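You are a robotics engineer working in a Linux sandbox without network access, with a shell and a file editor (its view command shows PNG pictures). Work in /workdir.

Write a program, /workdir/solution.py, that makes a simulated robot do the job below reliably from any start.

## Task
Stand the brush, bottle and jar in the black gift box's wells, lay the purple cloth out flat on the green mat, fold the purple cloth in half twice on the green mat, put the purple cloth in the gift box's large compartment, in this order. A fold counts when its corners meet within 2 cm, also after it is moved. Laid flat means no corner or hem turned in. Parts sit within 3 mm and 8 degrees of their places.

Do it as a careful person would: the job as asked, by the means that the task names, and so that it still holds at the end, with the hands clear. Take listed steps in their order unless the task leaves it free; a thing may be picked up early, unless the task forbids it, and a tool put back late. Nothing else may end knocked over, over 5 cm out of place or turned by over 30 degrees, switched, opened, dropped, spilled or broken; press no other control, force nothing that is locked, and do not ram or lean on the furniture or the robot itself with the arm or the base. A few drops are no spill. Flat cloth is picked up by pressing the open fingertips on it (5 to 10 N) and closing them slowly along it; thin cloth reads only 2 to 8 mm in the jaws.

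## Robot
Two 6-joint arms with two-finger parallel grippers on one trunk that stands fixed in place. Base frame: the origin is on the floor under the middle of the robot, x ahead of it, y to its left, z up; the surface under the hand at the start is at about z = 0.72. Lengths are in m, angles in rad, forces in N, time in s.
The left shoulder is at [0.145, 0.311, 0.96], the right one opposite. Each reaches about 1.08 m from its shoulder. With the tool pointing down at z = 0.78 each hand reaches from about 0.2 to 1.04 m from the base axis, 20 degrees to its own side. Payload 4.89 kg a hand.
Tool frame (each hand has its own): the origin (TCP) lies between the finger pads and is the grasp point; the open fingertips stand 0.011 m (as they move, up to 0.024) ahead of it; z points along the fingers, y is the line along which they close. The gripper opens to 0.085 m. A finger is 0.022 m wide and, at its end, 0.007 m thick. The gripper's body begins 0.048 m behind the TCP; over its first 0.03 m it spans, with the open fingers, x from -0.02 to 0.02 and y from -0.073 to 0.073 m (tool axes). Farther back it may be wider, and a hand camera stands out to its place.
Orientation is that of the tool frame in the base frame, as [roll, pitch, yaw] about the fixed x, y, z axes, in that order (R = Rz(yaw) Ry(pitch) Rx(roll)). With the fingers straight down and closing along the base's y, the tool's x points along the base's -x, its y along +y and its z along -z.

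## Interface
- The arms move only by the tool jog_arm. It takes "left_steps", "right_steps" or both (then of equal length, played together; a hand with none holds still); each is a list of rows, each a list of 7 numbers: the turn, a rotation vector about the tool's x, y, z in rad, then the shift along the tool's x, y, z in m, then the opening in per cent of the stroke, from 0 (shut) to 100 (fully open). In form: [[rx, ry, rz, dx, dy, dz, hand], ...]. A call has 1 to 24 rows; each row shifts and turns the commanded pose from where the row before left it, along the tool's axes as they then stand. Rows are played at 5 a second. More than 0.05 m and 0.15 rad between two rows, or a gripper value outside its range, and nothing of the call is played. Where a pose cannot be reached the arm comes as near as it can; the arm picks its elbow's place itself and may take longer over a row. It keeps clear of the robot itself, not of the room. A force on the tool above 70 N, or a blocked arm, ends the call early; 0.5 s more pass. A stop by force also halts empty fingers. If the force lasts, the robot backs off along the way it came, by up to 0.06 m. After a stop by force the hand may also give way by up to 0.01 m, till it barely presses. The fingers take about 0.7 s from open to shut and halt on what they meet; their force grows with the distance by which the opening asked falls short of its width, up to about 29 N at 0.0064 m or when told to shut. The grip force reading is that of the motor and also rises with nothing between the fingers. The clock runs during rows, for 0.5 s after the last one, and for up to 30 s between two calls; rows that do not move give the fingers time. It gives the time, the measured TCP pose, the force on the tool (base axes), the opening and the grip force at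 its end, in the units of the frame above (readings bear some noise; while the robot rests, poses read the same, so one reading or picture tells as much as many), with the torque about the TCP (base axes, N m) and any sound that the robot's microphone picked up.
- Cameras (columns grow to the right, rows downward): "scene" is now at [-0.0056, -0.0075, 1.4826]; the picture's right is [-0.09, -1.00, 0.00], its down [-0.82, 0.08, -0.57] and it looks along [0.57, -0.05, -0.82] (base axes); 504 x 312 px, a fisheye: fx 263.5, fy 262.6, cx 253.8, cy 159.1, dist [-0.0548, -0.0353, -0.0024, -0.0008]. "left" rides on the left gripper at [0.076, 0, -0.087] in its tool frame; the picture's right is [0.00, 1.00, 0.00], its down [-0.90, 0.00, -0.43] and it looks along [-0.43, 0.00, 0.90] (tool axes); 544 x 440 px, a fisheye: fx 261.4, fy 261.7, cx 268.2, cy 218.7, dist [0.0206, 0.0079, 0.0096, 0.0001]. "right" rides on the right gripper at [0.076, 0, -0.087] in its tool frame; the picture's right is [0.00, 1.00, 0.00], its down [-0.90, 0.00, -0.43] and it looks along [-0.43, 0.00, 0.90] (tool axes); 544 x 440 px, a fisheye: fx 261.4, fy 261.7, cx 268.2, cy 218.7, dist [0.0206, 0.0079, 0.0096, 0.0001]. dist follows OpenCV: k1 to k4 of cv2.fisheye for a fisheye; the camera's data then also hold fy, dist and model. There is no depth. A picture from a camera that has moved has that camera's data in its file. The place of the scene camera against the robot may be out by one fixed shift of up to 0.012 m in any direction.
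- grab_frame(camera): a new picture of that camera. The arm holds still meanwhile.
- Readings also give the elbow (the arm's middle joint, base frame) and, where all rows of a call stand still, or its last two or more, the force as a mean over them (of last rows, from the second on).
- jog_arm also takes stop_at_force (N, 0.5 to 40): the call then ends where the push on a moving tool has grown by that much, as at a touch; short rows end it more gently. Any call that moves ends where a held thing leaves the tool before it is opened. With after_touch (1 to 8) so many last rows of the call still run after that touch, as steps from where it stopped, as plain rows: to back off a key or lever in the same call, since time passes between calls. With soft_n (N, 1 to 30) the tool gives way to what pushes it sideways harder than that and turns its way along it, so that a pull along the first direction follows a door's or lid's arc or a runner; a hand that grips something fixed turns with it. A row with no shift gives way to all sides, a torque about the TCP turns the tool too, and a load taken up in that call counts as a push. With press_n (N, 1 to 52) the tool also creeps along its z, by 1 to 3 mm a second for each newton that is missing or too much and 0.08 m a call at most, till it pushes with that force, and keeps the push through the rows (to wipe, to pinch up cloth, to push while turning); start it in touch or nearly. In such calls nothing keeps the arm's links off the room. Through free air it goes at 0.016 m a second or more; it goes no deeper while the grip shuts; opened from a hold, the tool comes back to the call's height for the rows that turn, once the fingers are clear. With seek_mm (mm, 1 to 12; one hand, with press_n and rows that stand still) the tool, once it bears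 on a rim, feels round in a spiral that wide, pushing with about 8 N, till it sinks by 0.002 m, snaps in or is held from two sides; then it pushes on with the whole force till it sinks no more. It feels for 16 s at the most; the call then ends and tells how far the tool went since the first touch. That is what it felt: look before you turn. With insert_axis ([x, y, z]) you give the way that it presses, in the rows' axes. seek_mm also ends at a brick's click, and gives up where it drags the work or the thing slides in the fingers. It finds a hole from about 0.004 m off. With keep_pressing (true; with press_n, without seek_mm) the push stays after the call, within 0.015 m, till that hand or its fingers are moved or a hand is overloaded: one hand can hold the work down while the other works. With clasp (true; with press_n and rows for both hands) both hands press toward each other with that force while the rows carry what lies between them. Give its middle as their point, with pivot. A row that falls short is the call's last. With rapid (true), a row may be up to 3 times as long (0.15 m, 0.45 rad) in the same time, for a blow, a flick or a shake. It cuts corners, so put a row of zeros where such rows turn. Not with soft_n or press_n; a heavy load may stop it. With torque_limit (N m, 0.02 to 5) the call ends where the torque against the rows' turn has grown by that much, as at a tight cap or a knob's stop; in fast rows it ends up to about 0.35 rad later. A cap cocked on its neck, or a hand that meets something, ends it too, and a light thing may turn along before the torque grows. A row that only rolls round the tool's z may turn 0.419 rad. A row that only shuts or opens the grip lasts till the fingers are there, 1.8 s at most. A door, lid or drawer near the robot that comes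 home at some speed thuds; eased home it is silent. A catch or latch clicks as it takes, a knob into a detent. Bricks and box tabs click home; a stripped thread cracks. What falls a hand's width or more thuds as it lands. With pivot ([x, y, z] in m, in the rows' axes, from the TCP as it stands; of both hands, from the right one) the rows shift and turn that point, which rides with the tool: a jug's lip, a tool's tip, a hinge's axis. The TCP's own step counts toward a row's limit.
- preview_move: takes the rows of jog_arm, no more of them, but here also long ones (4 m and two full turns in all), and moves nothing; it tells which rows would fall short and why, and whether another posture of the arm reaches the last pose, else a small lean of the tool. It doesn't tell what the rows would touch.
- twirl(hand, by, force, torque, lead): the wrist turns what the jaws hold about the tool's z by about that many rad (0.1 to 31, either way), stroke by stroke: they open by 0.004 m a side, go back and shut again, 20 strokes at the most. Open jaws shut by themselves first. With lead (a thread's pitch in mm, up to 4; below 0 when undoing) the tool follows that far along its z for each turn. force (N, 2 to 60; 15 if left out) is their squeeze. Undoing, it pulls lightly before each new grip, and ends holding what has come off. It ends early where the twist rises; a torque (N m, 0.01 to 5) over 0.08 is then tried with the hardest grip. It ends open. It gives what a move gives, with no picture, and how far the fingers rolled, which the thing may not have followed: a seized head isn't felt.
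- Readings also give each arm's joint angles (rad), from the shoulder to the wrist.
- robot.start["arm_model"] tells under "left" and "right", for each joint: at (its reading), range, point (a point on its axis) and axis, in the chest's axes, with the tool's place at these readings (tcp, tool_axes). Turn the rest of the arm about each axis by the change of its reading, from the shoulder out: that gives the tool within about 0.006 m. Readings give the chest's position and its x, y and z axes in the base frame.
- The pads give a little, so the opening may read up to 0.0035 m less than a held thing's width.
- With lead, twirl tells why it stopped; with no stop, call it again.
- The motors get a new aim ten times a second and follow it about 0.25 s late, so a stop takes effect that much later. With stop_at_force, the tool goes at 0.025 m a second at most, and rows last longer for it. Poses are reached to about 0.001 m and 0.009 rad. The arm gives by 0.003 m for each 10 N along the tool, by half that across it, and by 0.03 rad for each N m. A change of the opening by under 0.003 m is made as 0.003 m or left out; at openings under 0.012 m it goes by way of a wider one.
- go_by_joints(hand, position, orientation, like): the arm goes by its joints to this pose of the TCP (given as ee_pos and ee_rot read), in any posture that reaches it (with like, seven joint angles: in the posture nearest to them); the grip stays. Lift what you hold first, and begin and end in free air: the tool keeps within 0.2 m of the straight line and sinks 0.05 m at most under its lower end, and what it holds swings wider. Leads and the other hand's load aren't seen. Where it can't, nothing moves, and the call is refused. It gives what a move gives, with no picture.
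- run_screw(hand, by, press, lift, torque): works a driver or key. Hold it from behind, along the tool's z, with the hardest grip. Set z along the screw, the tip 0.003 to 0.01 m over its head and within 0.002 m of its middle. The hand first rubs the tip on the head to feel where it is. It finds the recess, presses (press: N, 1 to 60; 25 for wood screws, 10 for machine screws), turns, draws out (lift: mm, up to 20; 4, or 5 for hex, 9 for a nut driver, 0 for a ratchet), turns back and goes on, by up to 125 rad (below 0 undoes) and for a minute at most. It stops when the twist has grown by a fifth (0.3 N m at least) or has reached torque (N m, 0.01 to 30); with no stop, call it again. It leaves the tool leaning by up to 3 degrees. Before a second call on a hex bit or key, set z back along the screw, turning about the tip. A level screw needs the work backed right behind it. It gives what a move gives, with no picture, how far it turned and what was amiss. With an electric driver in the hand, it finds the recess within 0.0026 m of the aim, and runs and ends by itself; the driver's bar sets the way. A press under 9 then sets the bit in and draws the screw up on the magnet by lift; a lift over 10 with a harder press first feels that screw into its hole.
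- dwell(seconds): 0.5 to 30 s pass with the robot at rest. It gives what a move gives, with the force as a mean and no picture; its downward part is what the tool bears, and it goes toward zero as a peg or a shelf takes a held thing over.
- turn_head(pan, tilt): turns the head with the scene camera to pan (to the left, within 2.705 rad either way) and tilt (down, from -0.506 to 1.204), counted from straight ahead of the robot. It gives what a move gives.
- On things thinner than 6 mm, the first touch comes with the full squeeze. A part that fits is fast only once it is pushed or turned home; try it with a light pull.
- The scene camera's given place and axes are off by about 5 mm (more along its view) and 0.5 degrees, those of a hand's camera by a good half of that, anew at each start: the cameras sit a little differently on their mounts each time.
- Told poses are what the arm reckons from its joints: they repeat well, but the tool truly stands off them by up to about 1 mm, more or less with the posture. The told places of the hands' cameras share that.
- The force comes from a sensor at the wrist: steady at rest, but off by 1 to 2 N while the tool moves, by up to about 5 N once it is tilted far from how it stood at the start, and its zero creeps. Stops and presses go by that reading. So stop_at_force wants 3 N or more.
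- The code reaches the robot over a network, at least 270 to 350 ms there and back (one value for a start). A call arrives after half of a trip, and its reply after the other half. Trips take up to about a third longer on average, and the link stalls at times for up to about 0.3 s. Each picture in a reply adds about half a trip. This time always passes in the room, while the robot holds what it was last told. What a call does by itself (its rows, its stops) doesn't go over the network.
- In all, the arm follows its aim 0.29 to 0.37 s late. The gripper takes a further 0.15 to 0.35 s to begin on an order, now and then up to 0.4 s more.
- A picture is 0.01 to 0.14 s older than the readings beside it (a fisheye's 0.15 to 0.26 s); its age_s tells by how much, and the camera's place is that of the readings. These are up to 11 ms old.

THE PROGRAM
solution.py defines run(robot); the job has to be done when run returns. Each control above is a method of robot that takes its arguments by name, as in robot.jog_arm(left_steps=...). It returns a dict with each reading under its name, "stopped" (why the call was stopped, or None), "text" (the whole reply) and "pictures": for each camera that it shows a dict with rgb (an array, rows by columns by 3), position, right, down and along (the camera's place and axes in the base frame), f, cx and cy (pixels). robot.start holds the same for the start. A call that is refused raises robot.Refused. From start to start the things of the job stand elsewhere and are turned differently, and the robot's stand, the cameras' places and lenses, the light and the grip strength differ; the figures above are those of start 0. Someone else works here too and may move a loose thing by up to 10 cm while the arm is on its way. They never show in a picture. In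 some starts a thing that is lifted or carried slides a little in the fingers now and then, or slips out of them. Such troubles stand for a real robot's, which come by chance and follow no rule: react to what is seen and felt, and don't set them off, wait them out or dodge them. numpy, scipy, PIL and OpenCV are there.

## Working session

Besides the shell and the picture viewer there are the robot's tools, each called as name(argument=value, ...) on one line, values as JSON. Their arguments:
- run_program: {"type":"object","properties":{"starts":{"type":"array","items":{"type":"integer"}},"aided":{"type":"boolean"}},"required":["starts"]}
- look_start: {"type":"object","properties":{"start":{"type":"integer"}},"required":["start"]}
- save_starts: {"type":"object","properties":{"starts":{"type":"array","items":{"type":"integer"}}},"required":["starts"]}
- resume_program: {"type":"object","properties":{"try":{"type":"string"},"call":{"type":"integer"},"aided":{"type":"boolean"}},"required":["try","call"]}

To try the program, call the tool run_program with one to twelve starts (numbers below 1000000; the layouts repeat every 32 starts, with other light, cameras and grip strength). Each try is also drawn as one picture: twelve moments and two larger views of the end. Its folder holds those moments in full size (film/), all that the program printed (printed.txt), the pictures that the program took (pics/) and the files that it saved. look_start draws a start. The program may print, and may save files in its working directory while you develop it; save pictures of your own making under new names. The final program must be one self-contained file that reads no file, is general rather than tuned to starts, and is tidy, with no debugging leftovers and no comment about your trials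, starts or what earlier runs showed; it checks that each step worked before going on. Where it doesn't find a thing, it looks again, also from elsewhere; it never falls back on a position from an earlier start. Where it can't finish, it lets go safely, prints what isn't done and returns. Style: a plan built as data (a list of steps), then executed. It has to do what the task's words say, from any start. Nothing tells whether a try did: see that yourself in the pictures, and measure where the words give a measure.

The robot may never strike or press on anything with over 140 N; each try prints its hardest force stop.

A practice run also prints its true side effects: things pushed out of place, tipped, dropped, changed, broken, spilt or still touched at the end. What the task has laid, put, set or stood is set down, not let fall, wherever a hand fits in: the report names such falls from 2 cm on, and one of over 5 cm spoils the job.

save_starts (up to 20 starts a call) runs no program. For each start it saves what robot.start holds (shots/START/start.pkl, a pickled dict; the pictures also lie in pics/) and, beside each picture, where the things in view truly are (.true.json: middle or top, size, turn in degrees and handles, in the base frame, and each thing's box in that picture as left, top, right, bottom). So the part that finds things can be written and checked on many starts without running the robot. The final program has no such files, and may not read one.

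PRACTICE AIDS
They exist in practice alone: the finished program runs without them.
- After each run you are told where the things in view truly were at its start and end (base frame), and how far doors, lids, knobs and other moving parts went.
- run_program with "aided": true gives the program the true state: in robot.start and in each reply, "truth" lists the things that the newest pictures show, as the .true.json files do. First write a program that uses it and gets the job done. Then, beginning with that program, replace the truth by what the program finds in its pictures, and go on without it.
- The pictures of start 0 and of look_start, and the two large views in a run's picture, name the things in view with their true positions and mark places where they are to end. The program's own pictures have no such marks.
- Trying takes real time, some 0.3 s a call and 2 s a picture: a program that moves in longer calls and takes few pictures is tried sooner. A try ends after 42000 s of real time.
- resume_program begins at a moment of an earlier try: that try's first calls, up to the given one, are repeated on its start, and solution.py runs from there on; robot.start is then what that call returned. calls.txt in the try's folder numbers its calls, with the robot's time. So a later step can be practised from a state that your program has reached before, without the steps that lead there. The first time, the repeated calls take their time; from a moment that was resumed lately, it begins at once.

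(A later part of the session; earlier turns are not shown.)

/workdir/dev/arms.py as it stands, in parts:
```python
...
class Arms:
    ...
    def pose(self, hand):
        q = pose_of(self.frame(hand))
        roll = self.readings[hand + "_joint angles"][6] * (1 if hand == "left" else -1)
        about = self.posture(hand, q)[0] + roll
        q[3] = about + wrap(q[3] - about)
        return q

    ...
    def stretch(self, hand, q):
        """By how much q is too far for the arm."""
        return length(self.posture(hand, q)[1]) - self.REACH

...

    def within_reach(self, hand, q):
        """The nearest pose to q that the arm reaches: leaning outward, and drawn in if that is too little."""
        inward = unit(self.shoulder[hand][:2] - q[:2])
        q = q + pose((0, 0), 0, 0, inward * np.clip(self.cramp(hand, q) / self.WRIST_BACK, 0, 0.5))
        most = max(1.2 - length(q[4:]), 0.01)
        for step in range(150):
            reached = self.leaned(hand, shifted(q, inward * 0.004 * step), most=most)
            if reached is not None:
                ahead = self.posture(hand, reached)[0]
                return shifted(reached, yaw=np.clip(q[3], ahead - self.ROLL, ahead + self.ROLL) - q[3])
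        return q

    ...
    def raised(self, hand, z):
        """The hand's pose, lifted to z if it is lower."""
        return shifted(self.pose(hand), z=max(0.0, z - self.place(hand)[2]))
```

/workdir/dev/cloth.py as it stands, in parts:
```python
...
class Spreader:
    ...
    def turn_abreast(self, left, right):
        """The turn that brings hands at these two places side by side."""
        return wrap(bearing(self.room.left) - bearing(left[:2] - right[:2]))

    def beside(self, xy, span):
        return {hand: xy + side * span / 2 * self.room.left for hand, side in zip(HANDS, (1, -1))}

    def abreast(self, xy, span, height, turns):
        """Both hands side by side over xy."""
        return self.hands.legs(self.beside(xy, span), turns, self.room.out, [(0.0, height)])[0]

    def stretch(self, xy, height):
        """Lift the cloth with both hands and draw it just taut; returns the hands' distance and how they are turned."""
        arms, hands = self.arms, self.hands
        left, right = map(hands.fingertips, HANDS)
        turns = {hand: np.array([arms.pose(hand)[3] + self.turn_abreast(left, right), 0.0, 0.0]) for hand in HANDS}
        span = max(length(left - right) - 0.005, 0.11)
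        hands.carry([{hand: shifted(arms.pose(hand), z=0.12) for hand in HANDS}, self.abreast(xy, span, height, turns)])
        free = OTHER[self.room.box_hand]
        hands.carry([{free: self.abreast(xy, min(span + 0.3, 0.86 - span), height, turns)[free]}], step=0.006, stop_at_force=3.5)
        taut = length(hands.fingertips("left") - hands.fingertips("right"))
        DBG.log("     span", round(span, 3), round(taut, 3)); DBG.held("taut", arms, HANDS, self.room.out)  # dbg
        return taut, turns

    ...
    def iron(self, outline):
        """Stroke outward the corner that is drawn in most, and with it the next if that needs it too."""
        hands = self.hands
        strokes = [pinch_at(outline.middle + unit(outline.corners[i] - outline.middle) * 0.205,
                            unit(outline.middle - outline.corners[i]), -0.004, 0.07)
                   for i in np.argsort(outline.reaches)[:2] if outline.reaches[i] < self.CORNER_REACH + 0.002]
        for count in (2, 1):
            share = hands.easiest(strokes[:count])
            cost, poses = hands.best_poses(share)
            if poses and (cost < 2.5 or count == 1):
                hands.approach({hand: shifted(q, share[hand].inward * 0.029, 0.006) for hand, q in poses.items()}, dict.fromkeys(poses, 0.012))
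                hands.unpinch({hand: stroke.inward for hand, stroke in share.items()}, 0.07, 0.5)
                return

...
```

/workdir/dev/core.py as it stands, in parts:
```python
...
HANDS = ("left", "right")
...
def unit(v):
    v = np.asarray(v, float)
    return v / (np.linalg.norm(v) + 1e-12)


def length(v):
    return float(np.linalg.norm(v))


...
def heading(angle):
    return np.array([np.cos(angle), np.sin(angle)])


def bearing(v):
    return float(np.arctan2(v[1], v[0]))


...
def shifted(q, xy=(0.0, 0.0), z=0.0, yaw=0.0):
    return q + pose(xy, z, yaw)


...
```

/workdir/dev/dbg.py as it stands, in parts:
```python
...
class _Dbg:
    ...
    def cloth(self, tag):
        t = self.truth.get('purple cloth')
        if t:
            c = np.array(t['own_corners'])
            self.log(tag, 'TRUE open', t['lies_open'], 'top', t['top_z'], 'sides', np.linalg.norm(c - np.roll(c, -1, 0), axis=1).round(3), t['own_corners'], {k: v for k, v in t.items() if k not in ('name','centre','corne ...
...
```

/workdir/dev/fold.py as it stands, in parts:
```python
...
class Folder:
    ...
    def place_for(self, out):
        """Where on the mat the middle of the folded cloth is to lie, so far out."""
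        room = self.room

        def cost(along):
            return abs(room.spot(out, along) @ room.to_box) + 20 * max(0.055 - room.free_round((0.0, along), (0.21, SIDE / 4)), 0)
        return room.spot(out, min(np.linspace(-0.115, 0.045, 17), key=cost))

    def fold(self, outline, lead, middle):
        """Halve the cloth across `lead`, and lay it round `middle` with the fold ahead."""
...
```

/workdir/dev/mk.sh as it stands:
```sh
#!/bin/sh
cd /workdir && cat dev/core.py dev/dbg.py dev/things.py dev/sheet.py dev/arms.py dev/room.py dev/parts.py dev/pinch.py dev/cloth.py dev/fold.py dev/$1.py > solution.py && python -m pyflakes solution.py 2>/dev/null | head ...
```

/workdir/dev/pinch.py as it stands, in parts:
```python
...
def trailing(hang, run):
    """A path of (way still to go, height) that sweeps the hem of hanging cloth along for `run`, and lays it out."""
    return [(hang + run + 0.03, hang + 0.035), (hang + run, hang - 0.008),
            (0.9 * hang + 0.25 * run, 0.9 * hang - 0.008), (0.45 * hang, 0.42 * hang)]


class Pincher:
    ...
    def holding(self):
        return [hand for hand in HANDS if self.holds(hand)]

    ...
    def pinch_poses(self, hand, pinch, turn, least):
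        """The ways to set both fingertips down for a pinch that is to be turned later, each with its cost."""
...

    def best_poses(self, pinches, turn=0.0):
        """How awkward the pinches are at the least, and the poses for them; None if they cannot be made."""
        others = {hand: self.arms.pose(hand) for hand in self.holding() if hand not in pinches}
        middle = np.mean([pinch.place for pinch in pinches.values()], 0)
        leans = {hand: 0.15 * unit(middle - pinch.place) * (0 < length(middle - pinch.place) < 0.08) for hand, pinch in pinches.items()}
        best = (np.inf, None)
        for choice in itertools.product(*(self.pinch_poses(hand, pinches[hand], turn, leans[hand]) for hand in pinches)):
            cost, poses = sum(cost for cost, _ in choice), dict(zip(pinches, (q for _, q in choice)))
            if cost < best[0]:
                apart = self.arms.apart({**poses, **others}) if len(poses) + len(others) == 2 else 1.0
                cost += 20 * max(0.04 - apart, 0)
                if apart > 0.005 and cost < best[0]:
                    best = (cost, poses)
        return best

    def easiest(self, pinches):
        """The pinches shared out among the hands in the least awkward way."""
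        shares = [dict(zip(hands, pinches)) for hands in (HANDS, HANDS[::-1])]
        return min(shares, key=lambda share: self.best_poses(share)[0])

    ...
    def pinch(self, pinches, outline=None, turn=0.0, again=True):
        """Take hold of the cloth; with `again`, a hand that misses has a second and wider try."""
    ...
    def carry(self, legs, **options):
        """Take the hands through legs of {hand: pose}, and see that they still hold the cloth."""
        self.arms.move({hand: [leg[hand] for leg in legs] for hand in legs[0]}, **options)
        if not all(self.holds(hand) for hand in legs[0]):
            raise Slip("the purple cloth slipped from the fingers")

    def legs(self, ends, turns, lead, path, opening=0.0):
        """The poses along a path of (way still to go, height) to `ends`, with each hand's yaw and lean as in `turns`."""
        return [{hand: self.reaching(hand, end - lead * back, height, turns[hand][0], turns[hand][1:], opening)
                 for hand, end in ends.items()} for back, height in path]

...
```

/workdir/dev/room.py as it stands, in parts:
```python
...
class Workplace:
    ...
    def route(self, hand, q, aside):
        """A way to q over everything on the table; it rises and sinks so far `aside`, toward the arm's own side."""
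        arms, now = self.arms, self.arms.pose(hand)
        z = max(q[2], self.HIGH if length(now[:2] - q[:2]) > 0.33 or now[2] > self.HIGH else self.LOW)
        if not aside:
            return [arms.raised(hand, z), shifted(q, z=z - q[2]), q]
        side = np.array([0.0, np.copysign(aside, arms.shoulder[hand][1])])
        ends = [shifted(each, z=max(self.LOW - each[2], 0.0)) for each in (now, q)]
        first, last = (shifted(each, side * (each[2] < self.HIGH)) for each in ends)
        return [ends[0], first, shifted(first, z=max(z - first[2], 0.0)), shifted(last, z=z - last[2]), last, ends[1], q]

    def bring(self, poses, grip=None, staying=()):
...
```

```bash
cd /workdir; python - <<'E'
def sub(f,a,b,n=1):
    s=open(f).read(); assert s.count(a)>=1,(f,a); open(f,'w').write(s.replace(a,b) if n==0 else s.replace(a,b,n))
R='dev/room.py'
sub(R,'''            return [arms.raised(hand, z), shifted(q, z=z - q[2]), q]
''','''            return [arms.drawn_in(hand, arms.raised(hand, z)), arms.drawn_in(hand, shifted(q, z=z - q[2])), q]
''')
sub(R,'''        return [ends[0], first, shifted(first, z=max(z - first[2], 0.0)), shifted(last, z=z - last[2]), last, ends[1], q]
''','''        over = [arms.drawn_in(hand, shifted(each, z=max(z - each[2], 0.0))) for each in (first, last)]
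        return [ends[0], first, *over, last, ends[1], q]
''')
A='dev/arms.py'
sub(A,'''    def within_reach(self, hand, q):''','''    def drawn_in(self, hand, q):
        """q, drawn toward the shoulder as far as the arm needs to reach it."""
        inward = unit(self.shoulder[hand][:2] - q[:2])
        return next((near for near in (shifted(q, inward * by) for by in np.arange(0, 0.3, 0.01)) if self.stretch(hand, near) <= 0), q)

    def within_reach(self, hand, q):''')
P='dev/pinch.py'
sub(P,'''                apart = self.arms.apart({**poses, **others}) if len(poses) + len(others) == 2 else 1.0
                cost += 20 * max(0.04 - apart, 0)
                if apart > 0.005 and cost < best[0]:''','''                lifted = {hand: self.arms.within_reach(hand, shifted(q, z=0.12)) for hand, q in poses.items()}
                apart = min(self.arms.apart({**each, **others}) for each in (poses, lifted)) if len(poses) + len(others) == 2 else 1.0
                cost += 20 * max(0.04 - apart, 0)
                if apart > -0.005 and cost < best[0]:''')
C='dev/cloth.py'
sub(C,'''        turns = {hand: np.array([arms.pose(hand)[3] + self.turn_abreast(left, right), 0.0, 0.0]) for hand in HANDS}
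        span = max(length(left - right) - 0.005, 0.11)
        hands.carry([{hand: shifted(arms.pose(hand), z=0.12) for hand in HANDS}, self.abreast(xy, span, height, turns)])
''','''        turn, span, legs = self.turn_abreast(left, right), max(length(left - right) - 0.005, 0.11), []
        for share in np.linspace(0, 1, 2 + int(abs(turn) / 0.6)):
            turns = {hand: np.array([arms.pose(hand)[3] + share * turn, 0.0, 0.0]) for hand in HANDS}
            ends = self.beside((left + right)[:2] / 2, span, (share - 1) * turn)
            legs += hands.legs(ends, turns, self.room.out, [(0.0, 0.1 + 0.05 * share)])
        hands.carry(legs + [self.abreast(xy, span, height, turns)])
''')
sub(C,'''    def beside(self, xy, span):
        return {hand: xy + side * span / 2 * self.room.left for hand, side in zip(HANDS, (1, -1))}
''','''    def beside(self, xy, span, turn=0.0):
        return {hand: xy + side * span / 2 * heading(bearing(self.room.left) + turn) for hand, side in zip(HANDS, (1, -1))}
''')
sub(C,"if poses and (cost < 2.5 or count == 1):","if poses and (cost < 1.5 or count == 1):")
E
sh dev/mk.sh e12; (for g in "4 8 10 30 25 31 20" "16 19 23 24 28 6 2"; do python t/mock.py $g > /tmp/mockb_${g%% *}.txt 2>&1 & done; wait; cat /tmp/mockb_4.txt /tmp/mockb_16.txt | cut -c1-250)
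```

```text
4 ok 0 t 441 flat -0.009 0.00 | iron 0.006 0.00 | f1 0.036 0.00 | f2 0.055 0.15 | stow 0.312 0.00 short 0 work [0.5  0.05] mat [0.44 0.01] [ 0.47 -0.  ] 13
8 ok 0 t 452 flat 0.001 0.06 | iron -0.025 0.08 | f1 0.018 0.20 | f2 0.047 0.15 | stow 0.307 0.00 short 0.008 work [ 0.5  -0.19] mat [ 0.76 -0.21] [ 0.73 -0.17] 13
10 ok 0 t 452 flat 0.001 0.05 | iron -0.025 0.08 | f1 0.008 0.00 | f2 0.056 0.15 | stow 0.313 0.00 short 0.004 work [ 0.5  -0.23] mat [ 0.76 -0.21] [ 0.73 -0.17] 13
    30 the arms would get in each other's way ['lay_flat', 'lay_on_mat', 'stretch', 'carry', 'move']
30 ok 0 t 419 flat -0.023 0.44 | iron 0.010 0.60 | f1 0.010 0.64 | f2 0.059 0.25 | stow 0.289 0.00 short 0.018 work [ 0.54 -0.4 ] mat [ 0.76 -0.36] [ 0.72 -0.33] 12
25 ok 0 t 445 flat -0.013 0.06 | iron 0.001 0.00 | f1 0.036 0.00 | f2 0.055 0.15 | stow 0.280 0.00 short 0 work [ 0.5  -0.01] mat [ 0.44 -0.19] [ 0.47 -0.15] 13
31 ok 0 t 416 flat 0.000 0.66 | iron 0.048 0.00 | f1 0.063 0.00 | f2 0.056 0.24 | stow 0.061 0.54 short 0.0 work [0.56 0.09] mat [0.59 0.04] [0.58 0.08] 12
20 ok 0 t 464 flat -0.033 0.32 | iron -0.022 0.32 | f1 0.015 0.36 | f2 0.047 0.15 | stow 0.282 0.00 short 0.013 work [ 0.54 -0.35] mat [ 0.76 -0.21] [ 0.73 -0.26] 14
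    16 the arms would get in each other's way ['lay_flat', 'lay_on_mat', 'stretch', 'carry', 'move']
16 ok 0 t 410 flat -0.022 0.48 | iron -0.024 0.57 | f1 0.006 0.83 | f2 0.063 0.45 | stow 0.349 0.00 short 0.008 work [ 0.5  -0.41] mat [ 0.76 -0.41] [ 0.72 -0.36] 13
    19 the arms would get in each other's way ['lay_flat', 'lay_on_mat', 'stretch', 'carry', 'move']
19 ok 0 t 398 flat -0.022 0.71 | iron -0.025 0.04 | f1 -0.000 0.87 | f2 0.064 0.48 | stow 0.377 0.02 short 0.017 work [ 0.54 -0.44] mat [ 0.81 -0.36] [ 0.76 -0.37] 13
    23 the arms would get in each other's way ['lay_flat', 'lay_on_mat', 'stretch', 'carry', 'move']
23 ok 0 t 410 flat -0.024 0.60 | iron -0.025 0.68 | f1 0.009 1.49 | f2 0.056 0.47 | stow 0.377 0.00 short 0.01 work [ 0.54 -0.45] mat [ 0.76 -0.41] [ 0.72 -0.38] 13
24 the arms would get in each other's way['<module>', 'iron', 'approach', 'bring', 'move'] 0 t 276 flat -0.002 0.44 short 0.007 work [ 0.5  -0.26] mat [ 0.81 -0.26] [ 0.78 -0.22] 11
28 ok 0 t 482 flat -0.030 0.52 | iron -0.024 0.68 | f1 0.010 0.68 | f2 0.063 0.48 | stow 0.234 0.36 short 0.004 work [ 0.51 -0.3 ] mat [ 0.81 -0.36] [ 0.77 -0.31] 15
6 ok 0 t 443 flat -0.013 0.00 | iron -0.010 0.00 | f1 0.033 0.00 | f2 0.055 0.15 | stow 0.271 0.00 short 0 work [ 0.5  -0.01] mat [ 0.44 -0.09] [ 0.47 -0.05] 13
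2 ok 0 t 465 flat -0.002 0.40 | iron -0.023 0.48 | f1 0.014 0.71 | f2 0.052 0.29 | stow 0.106 0.76 short 0.005 work [ 0.5  -0.21] mat [ 0.81 -0.31] [ 0.77 -0.27] 15
```

```bash
cd /workdir; W=1 python t/mock.py 8 2>&1 | cut -c1-170 | awk 'NR%2==1' | head -24; W=1 python t/mock.py 16 2>&1 | cut -c1-170 | awk 'NR%3==1' | head -24
```

```text
-0.025 bring approach [[0.63, -0.27, 0.86, -0.79, -0.0, -0.0], [0.84, -0.27, 0.86, 0.79, -0.0, -0.0]]
-0.025 bring approach [[0.63, -0.27, 0.81, -0.79, -0.0, -0.0], [0.84, -0.27, 0.81, 0.79, -0.0, -0.0]]
-0.025 bring approach [[0.63, -0.27, 0.81, -0.79, -0.0, -0.0], [0.84, -0.27, 0.81, 0.79, -0.0, -0.0]]
-0.025 approach iron [[0.63, -0.27, 0.76, -0.79, 0.0, 0.0], [0.84, -0.27, 0.76, 0.79, 0.0, -0.0]]
-0.025 approach iron [[0.63, -0.27, 0.76, -0.79, 0.0, 0.0], [0.84, -0.27, 0.76, 0.79, 0.0, -0.0]]
-0.025 touch_down unpinch [[0.63, -0.27, 0.74, -0.79, 0.0, 0.0], [0.84, -0.27, 0.74, 0.79, 0.0, -0.0]]
-0.025 iron <module> [[0.63, -0.27, 0.74, -0.79, 0.0, 0.0], [0.84, -0.27, 0.74, 0.79, 0.0, -0.0]]
-0.009 iron <module> [[0.62, -0.28, 0.74, -0.79, 0.0, 0.0], [0.84, -0.28, 0.74, 0.79, 0.0, -0.0]]
-0.017 bring approach [[0.83, -0.07, 0.86, -0.79, 0.06, -0.06], [0.63, -0.07, 0.86, 0.79, -0.0, -0.0]]
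-0.017 bring approach [[0.83, -0.07, 0.81, -0.79, 0.06, -0.06], [0.63, -0.07, 0.81, 0.79, -0.0, -0.0]]
-0.017 bring approach [[0.83, -0.07, 0.81, -0.79, 0.06, -0.06], [0.63, -0.07, 0.81, 0.79, -0.0, -0.0]]
-0.017 approach iron [[0.83, -0.07, 0.76, -0.79, 0.06, -0.06], [0.63, -0.07, 0.76, 0.79, 0.0, -0.0]]
-0.017 approach iron [[0.83, -0.07, 0.76, -0.79, 0.06, -0.06], [0.63, -0.07, 0.76, 0.79, 0.0, -0.0]]
-0.017 touch_down unpinch [[0.83, -0.07, 0.74, -0.79, 0.06, -0.06], [0.63, -0.07, 0.74, 0.79, 0.0, -0.0]]
-0.017 iron <module> [[0.83, -0.07, 0.74, -0.79, 0.06, -0.06], [0.63, -0.07, 0.74, 0.79, 0.0, -0.0]]
-0.004 iron <module> [[0.84, -0.06, 0.74, -0.79, 0.06, -0.06], [0.62, -0.06, 0.74, 0.79, 0.0, -0.0]]
-0.002 carry draw_out [[0.37, -0.32, 0.75, 0.56, 0.0, -0.0], [0.37, -0.5, 0.75, -0.81, 0.0, 0.0]]
-0.002 set_down spread [[0.37, -0.32, 0.74, 0.56, 0.0, -0.0], [0.37, -0.5, 0.74, -0.81, 0.0, 0.0]]
-0.008 pinch lay_flat [[0.37, -0.34, 0.74, 0.77, 0.0, -0.0], [0.59, -0.34, 0.74, -0.79, 0.0, 0.0]]
-0.019 pinch lay_flat [[0.37, -0.35, 0.74, 0.77, 0.0, -0.0], [0.58, -0.35, 0.74, -0.79, 0.0, 0.0]]
-0.022 pinch lay_flat [[0.37, -0.35, 0.74, 0.77, 0.0, -0.0], [0.58, -0.35, 0.74, -0.79, 0.0, 0.0]]
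-0.022 nip pinch [[0.37, -0.35, 0.75, 0.77, 0.0, -0.0], [0.58, -0.35, 0.75, -0.79, 0.0, 0.0]]
-0.022 put_down lay_flat [[0.37, -0.35, 0.75, 0.77, 0.0, -0.0], [0.58, -0.35, 0.75, -0.79, 0.0, 0.0]]
-0.022 put_down lay_flat [[0.37, -0.35, 0.75, 0.77, 0.0, -0.0], [0.58, -0.35, 0.75, -0.79, 0.0, 0.0]]
-0.019 bring watch [[0.37, -0.34, 0.85, 0.77, 0.0, -0.0], [0.58, -0.35, 0.83, -0.79, 0.0, 0.0]]
-0.024 bring approach [[0.62, -0.26, 0.86, 0.79, 0.0, -0.0], [0.82, -0.26, 0.86, -0.79, 0.0, 0.0]]
-0.024 bring approach [[0.62, -0.26, 0.81, 0.79, 0.0, -0.0], [0.82, -0.26, 0.81, -0.79, 0.0, 0.0]]
-0.024 approach iron [[0.62, -0.26, 0.76, 0.79, 0.0, -0.0], [0.82, -0.26, 0.76, -0.79, 0.0, 0.0]]
-0.024 touch_down unpinch [[0.62, -0.26, 0.75, 0.79, 0.0, -0.0], [0.82, -0.26, 0.75, -0.79, 0.0, 0.0]]
-0.024 iron <module> [[0.62, -0.26, 0.74, 0.79, 0.0, -0.0], [0.82, -0.26, 0.74, -0.79, 0.0, 0.0]]
-0.002 iron <module> [[0.61, -0.25, 0.74, 0.79, 0.0, -0.0], [0.83, -0.25, 0.74, -0.79, 0.0, 0.0]]
```

```bash
cd /workdir; python - <<'E'
def sub(f,a,b,n=1):
    s=open(f).read(); assert s.count(a)>=1,(f,a); open(f,'w').write(s.replace(a,b) if n==0 else s.replace(a,b,n))
P='dev/pinch.py'
s=open(P).read(); i=s.index('    def best_poses('); j=s.index('    def easiest(')
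s=s[:i]+'''    def gap_after(self, pinches, poses):
        """The room between the arms once these pinches are made, and lifted a little."""
        arms, holders = self.arms, {hand: self.arms.pose(hand) for hand in self.holding()}
        if len({**holders, **poses}) < 2:
            return np.inf
        return min(arms.apart({**holders, **{hand: arms.within_reach(hand, shifted(q, pinches[hand].shift * pinches[hand].inward, z))
                                             for hand, q in poses.items()}}) for z in (0.0, 0.12))

    def best_poses(self, pinches, turn=0.0):
        """How awkward the pinches are at the least, and the poses for them; None if they cannot be made.

        Hands that come close lean their wrists apart.
        """
        middle, best = np.mean([pinch.place for pinch in pinches.values()], 0), (np.inf, None)
        for lean in (0.0, 0.15, 0.3)[:2 * len(pinches) - 1]:
            choices = itertools.product(*(self.pinch_poses(hand, pinch, turn, lean * unit(middle - pinch.place)) for hand, pinch in pinches.items()))
            for cost, poses in sorted(((sum(costs), dict(zip(pinches, poses))) for costs, poses in (zip(*each) for each in choices)),
                                      key=lambda each: each[0])[:40]:
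                if cost < best[0]:
                    gap = self.gap_after(pinches, poses)
                    cost += 20 * max(0.03 - gap, 0)
                    if gap > -0.005 and cost < best[0]:
                        best = (cost, poses)
            if best[0] < 0.9 and self.gap_after(pinches, best[1]) > 0.03:
                break
        return best

'''+s[j:]
s=s.replace("(hang + run + 0.03, hang + 0.035)","(hang + run + 0.02, hang + 0.03)")
open(P,'w').write(s)
sub('dev/fold.py',"np.linspace(-0.115, 0.045, 17)","np.linspace(-0.115, 0.125, 25)")
E
sh dev/mk.sh e12; (for g in "4 8 10 30 25 31 20" "16 19 23 24 28 6 2"; do python t/mock.py $g > /tmp/mockb_${g%% *}.txt 2>&1 & done; wait; cat /tmp/mockb_4.txt /tmp/mockb_16.txt | cut -c1-250)
```

```text
4 ok 0 t 438 flat -0.009 0.11 | iron 0.035 0.21 | f1 0.036 0.00 | f2 0.055 0.15 | stow 0.312 0.00 short 0 work [0.5  0.05] mat [0.44 0.01] [ 0.47 -0.  ] 14
8 ok 0 t 449 flat 0.015 0.06 | iron 0.007 0.21 | f1 0.017 0.00 | f2 0.047 0.15 | stow 0.338 0.00 short 0.008 work [ 0.5  -0.19] mat [ 0.76 -0.21] [ 0.73 -0.17] 16
10 ok 0 t 448 flat 0.018 0.05 | iron 0.007 0.21 | f1 0.026 0.00 | f2 0.056 0.15 | stow 0.337 0.00 short 0.004 work [ 0.5  -0.23] mat [ 0.76 -0.21] [ 0.73 -0.17] 15
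    30 the arms would get in each other's way ['lay_flat', 'lay_on_mat', 'stretch', 'carry', 'move']
30 ok 0 t 404 flat 0.012 0.42 | iron 0.015 0.60 | f1 0.010 0.43 | f2 0.055 0.15 | stow 0.297 0.00 short 0.018 work [ 0.54 -0.4 ] mat [ 0.76 -0.36] [ 0.72 -0.33] 14
25 ok 0 t 447 flat -0.014 0.11 | iron 0.005 0.21 | f1 0.037 0.00 | f2 0.055 0.15 | stow 0.280 0.00 short 0 work [ 0.5  -0.01] mat [ 0.44 -0.19] [ 0.47 -0.15] 14
31 ok 0 t 414 flat -0.023 0.62 | iron 0.048 0.00 | f1 0.064 0.00 | f2 0.056 0.21 | stow 0.061 0.54 short 0.0 work [0.56 0.09] mat [0.59 0.04] [0.58 0.08] 13
    20 the arms would get in each other's way ['lay_flat', 'lay_on_mat', 'stretch', 'carry', 'move']
20 ok 0 t 403 flat -0.001 0.28 | iron 0.026 0.32 | f1 0.015 0.32 | f2 0.047 0.15 | stow 0.282 0.00 short 0.013 work [ 0.54 -0.35] mat [ 0.76 -0.21] [ 0.73 -0.26] 13
    16 the arms would get in each other's way ['lay_flat', 'lay_on_mat', 'stretch', 'carry', 'move']
16 ok 0 t 419 flat 0.005 0.48 | iron -0.001 0.57 | f1 0.006 0.49 | f2 0.023 0.18 | stow 0.349 0.00 short 0.008 work [ 0.5  -0.41] mat [ 0.76 -0.41] [ 0.72 -0.36] 15
    19 the arms would get in each other's way ['lay_flat', 'lay_on_mat', 'stretch', 'carry', 'move']
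19 ok 0 t 405 flat -0.008 0.71 | iron -0.017 0.21 | f1 -0.000 0.81 | f2 0.061 0.49 | stow 0.377 0.02 short 0.017 work [ 0.54 -0.44] mat [ 0.81 -0.36] [ 0.76 -0.37] 14
    23 the arms would get in each other's way ['lay_flat', 'lay_on_mat', 'stretch', 'carry', 'move']
23 ok 0 t 419 flat -0.007 0.58 | iron -0.005 0.67 | f1 0.010 1.08 | f2 0.043 0.30 | stow 0.377 0.00 short 0.01 work [ 0.54 -0.45] mat [ 0.76 -0.41] [ 0.72 -0.38] 15
24 ok 0 t 458 flat 0.021 0.44 | iron 0.007 0.40 | f1 0.015 0.08 | f2 0.029 0.30 | stow 0.197 0.00 short 0.007 work [ 0.5  -0.26] mat [ 0.81 -0.26] [ 0.78 -0.22] 16
    28 the arms would get in each other's way ['lay_flat', 'lay_on_mat', 'stretch', 'carry', 'move']
28 ok 0 t 415 flat 0.021 0.51 | iron 0.013 0.68 | f1 0.010 0.35 | f2 0.023 0.18 | stow 0.278 0.36 short 0.004 work [ 0.51 -0.3 ] mat [ 0.81 -0.36] [ 0.77 -0.31] 15
6 ok 0 t 442 flat -0.013 0.11 | iron 0.029 0.21 | f1 0.033 0.00 | f2 0.055 0.15 | stow 0.271 0.00 short 0 work [ 0.5  -0.01] mat [ 0.44 -0.09] [ 0.47 -0.05] 14
2 ok 0 t 462 flat 0.018 0.40 | iron 0.026 0.48 | f1 0.014 0.33 | f2 0.047 0.15 | stow 0.331 0.04 short 0.005 work [ 0.5  -0.21] mat [ 0.81 -0.31] [ 0.77 -0.27] 16
```

```bash
cd /workdir; python - <<'E'
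def sub(f,a,b,n=1):
    s=open(f).read(); assert s.count(a)>=1,(f,a); open(f,'w').write(s.replace(a,b) if n==0 else s.replace(a,b,n))
sub('dev/cloth.py',"np.array([arms.pose(hand)[3] + share * turn, 0.0, 0.0])","np.append(arms.pose(hand)[3] + share * turn, arms.pose(hand)[4:] * (1 - share ** 2))")
E
sh dev/mk.sh e12; (for g in "30 31 20" "16 19 23 28"; do python t/mock.py $g > /tmp/mockb_${g%% *}.txt 2>&1 & done; wait; cat /tmp/mockb_30.txt /tmp/mockb_16.txt | cut -c1-250)
```

```text
30 ok 0 t 467 flat 0.001 0.42 | iron 0.015 0.60 | f1 0.010 0.43 | f2 0.055 0.15 | stow 0.297 0.00 short 0.018 work [ 0.54 -0.4 ] mat [ 0.76 -0.36] [ 0.72 -0.33] 16
31 ok 0 t 414 flat 0.033 0.62 | iron 0.048 0.00 | f1 0.064 0.00 | f2 0.056 0.21 | stow 0.061 0.54 short 0.0 work [0.56 0.09] mat [0.59 0.04] [0.58 0.08] 13
20 ok 0 t 462 flat 0.024 0.28 | iron 0.026 0.32 | f1 0.015 0.32 | f2 0.047 0.15 | stow 0.282 0.00 short 0.013 work [ 0.54 -0.35] mat [ 0.76 -0.21] [ 0.73 -0.26] 15
16 ok 0 t 477 flat 0.006 0.48 | iron -0.001 0.57 | f1 0.006 0.49 | f2 0.023 0.18 | stow 0.349 0.00 short 0.008 work [ 0.5  -0.41] mat [ 0.76 -0.41] [ 0.72 -0.36] 17
19 ok 0 t 462 flat 0.012 0.71 | iron -0.017 0.21 | f1 -0.000 0.81 | f2 0.061 0.49 | stow 0.377 0.02 short 0.017 work [ 0.54 -0.44] mat [ 0.81 -0.36] [ 0.76 -0.37] 17
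23 ok 0 t 476 flat 0.009 0.56 | iron -0.005 0.67 | f1 0.010 1.08 | f2 0.043 0.30 | stow 0.377 0.00 short 0.01 work [ 0.54 -0.45] mat [ 0.76 -0.41] [ 0.72 -0.38] 17
28 ok 0 t 468 flat 0.030 0.52 | iron 0.013 0.68 | f1 0.010 0.35 | f2 0.023 0.18 | stow 0.278 0.36 short 0.004 work [ 0.51 -0.3 ] mat [ 0.81 -0.36] [ 0.77 -0.31] 17
```

```bash
cd /workdir && ls && wc -l dev/*.py solution.py && cat dev/mk.sh && cat dev/e12.py
```

```text
__pycache__
dev
pics
runs
shots
solution.py
start0
t
v
    12 dev/aid.py
   233 dev/arms.py
   141 dev/base.py
   235 dev/cloth.py
   199 dev/core.py
   101 dev/dbg.py
    30 dev/e1.py
    34 dev/e10.py
    43 dev/e11.py
    47 dev/e12.py
    23 dev/e2.py
    51 dev/e3.py
   123 dev/e4.py
   118 dev/e5.py
   275 dev/e6.py
    37 dev/e7.py
    16 dev/e8.py
    23 dev/e9.py
    90 dev/fold.py
    19 dev/grid.py
    16 dev/mont.py
    33 dev/off.py
   207 dev/old13_cloth.py
    99 dev/old13_fold.py
   180 dev/old13_pinch.py
   308 dev/old_cloth.py
   257 dev/old_core.py
   154 dev/old_pinch.py
    78 dev/old_sheet.py
   224 dev/parts.py
   224 dev/pinch.py
   206 dev/room.py
   105 dev/sheet.py
  1743 dev/sol_013.py
   251 dev/things.py
  1915 solution.py
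  7850 total
#!/bin/sh
cd /workdir && cat dev/core.py dev/dbg.py dev/things.py dev/sheet.py dev/arms.py dev/room.py dev/parts.py dev/pinch.py dev/cloth.py dev/fold.py dev/$1.py > solution.py && python -m pyflakes solution.py 2>/dev/null | head; python -c "import ast;ast.parse(open('/workdir/solution.py').read())"

ORDER = [0, 3, 4, 6, 9, 10, 16, 19, 20, 23, 25, 31]
K = ORDER.index(START) if START in ORDER else 0
ST = [("open", 0.012, 0.045, 0.0, 0.5), ("open", 0.012, 0.045, 0.025, 0.5), ("spine", 0.004, 0.052, 0.0, 0.5), ("open", 0.006, 0.05, 0.012, 0.3)]


def variant(k):
    return dict(back=[0.015, 0.008][k // 6 % 2], pin=[0.75, 0.5][k // 3 % 2], corner=[(0.015, 0.042), (0.011, 0.046)][k % 2], edge=0.0, cap=1180,
                fold=[(0.016, 0.05, 0.06), (0.016, 0.044, 0.03), (0.02, 0.05, 0.09)][k % 3], taut=[0.0, 0.002][k // 2 % 2], stow=ST[k % 4])


V = variant(K)
PARTS_TOO = True


def run(robot):
    room = Workplace(robot); DBG.arms = room.arms; DBG.note(robot.start); hands = Pincher(room); S = Spreader(hands); fitter = Fitter(room)
    steps = [room.survey, room.calibrate] + [lambda k, p=p: fitter.stand(p, k) for p in PARTS if PARTS_TOO]
    for step in steps:
        for k in range(4):
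            try:
                step(k); break
            except Trouble as t:
                DBG.log('TROUBLE', t)
                with contextlib.suppress(Trouble):
                    fitter.put_down()
                    room.arms.move({h: [room.arms.raised(h, room.LOW)] for h in HANDS})
            except Exception:
                DBG.log(traceback.format_exc()); print('crash'); break
    F = Folder(hands)
    DBG.log('PARTS DONE real', time.time() - DBG.t0)
    for k in range(K, K + 60, 5):
        V.update(variant(k)); DBG.log(V)
        try:
            o = S.lay_flat(); DBG.log('FLAT')
            o = F.fold_once(o)
            o = F.fold_again(o)
            DBG.packet = k % 2
            F.stow(o)
        except Trouble as t:
            DBG.log('TROUBLE', t); S.put_down()
        except SystemExit:
            S.put_down(); break
        except Exception:
            DBG.log(traceback.format_exc()); print('crash'); break
        if DBG.now() > V['cap'] - 120: break
    DBG.log('real', time.time() - DBG.t0)
```

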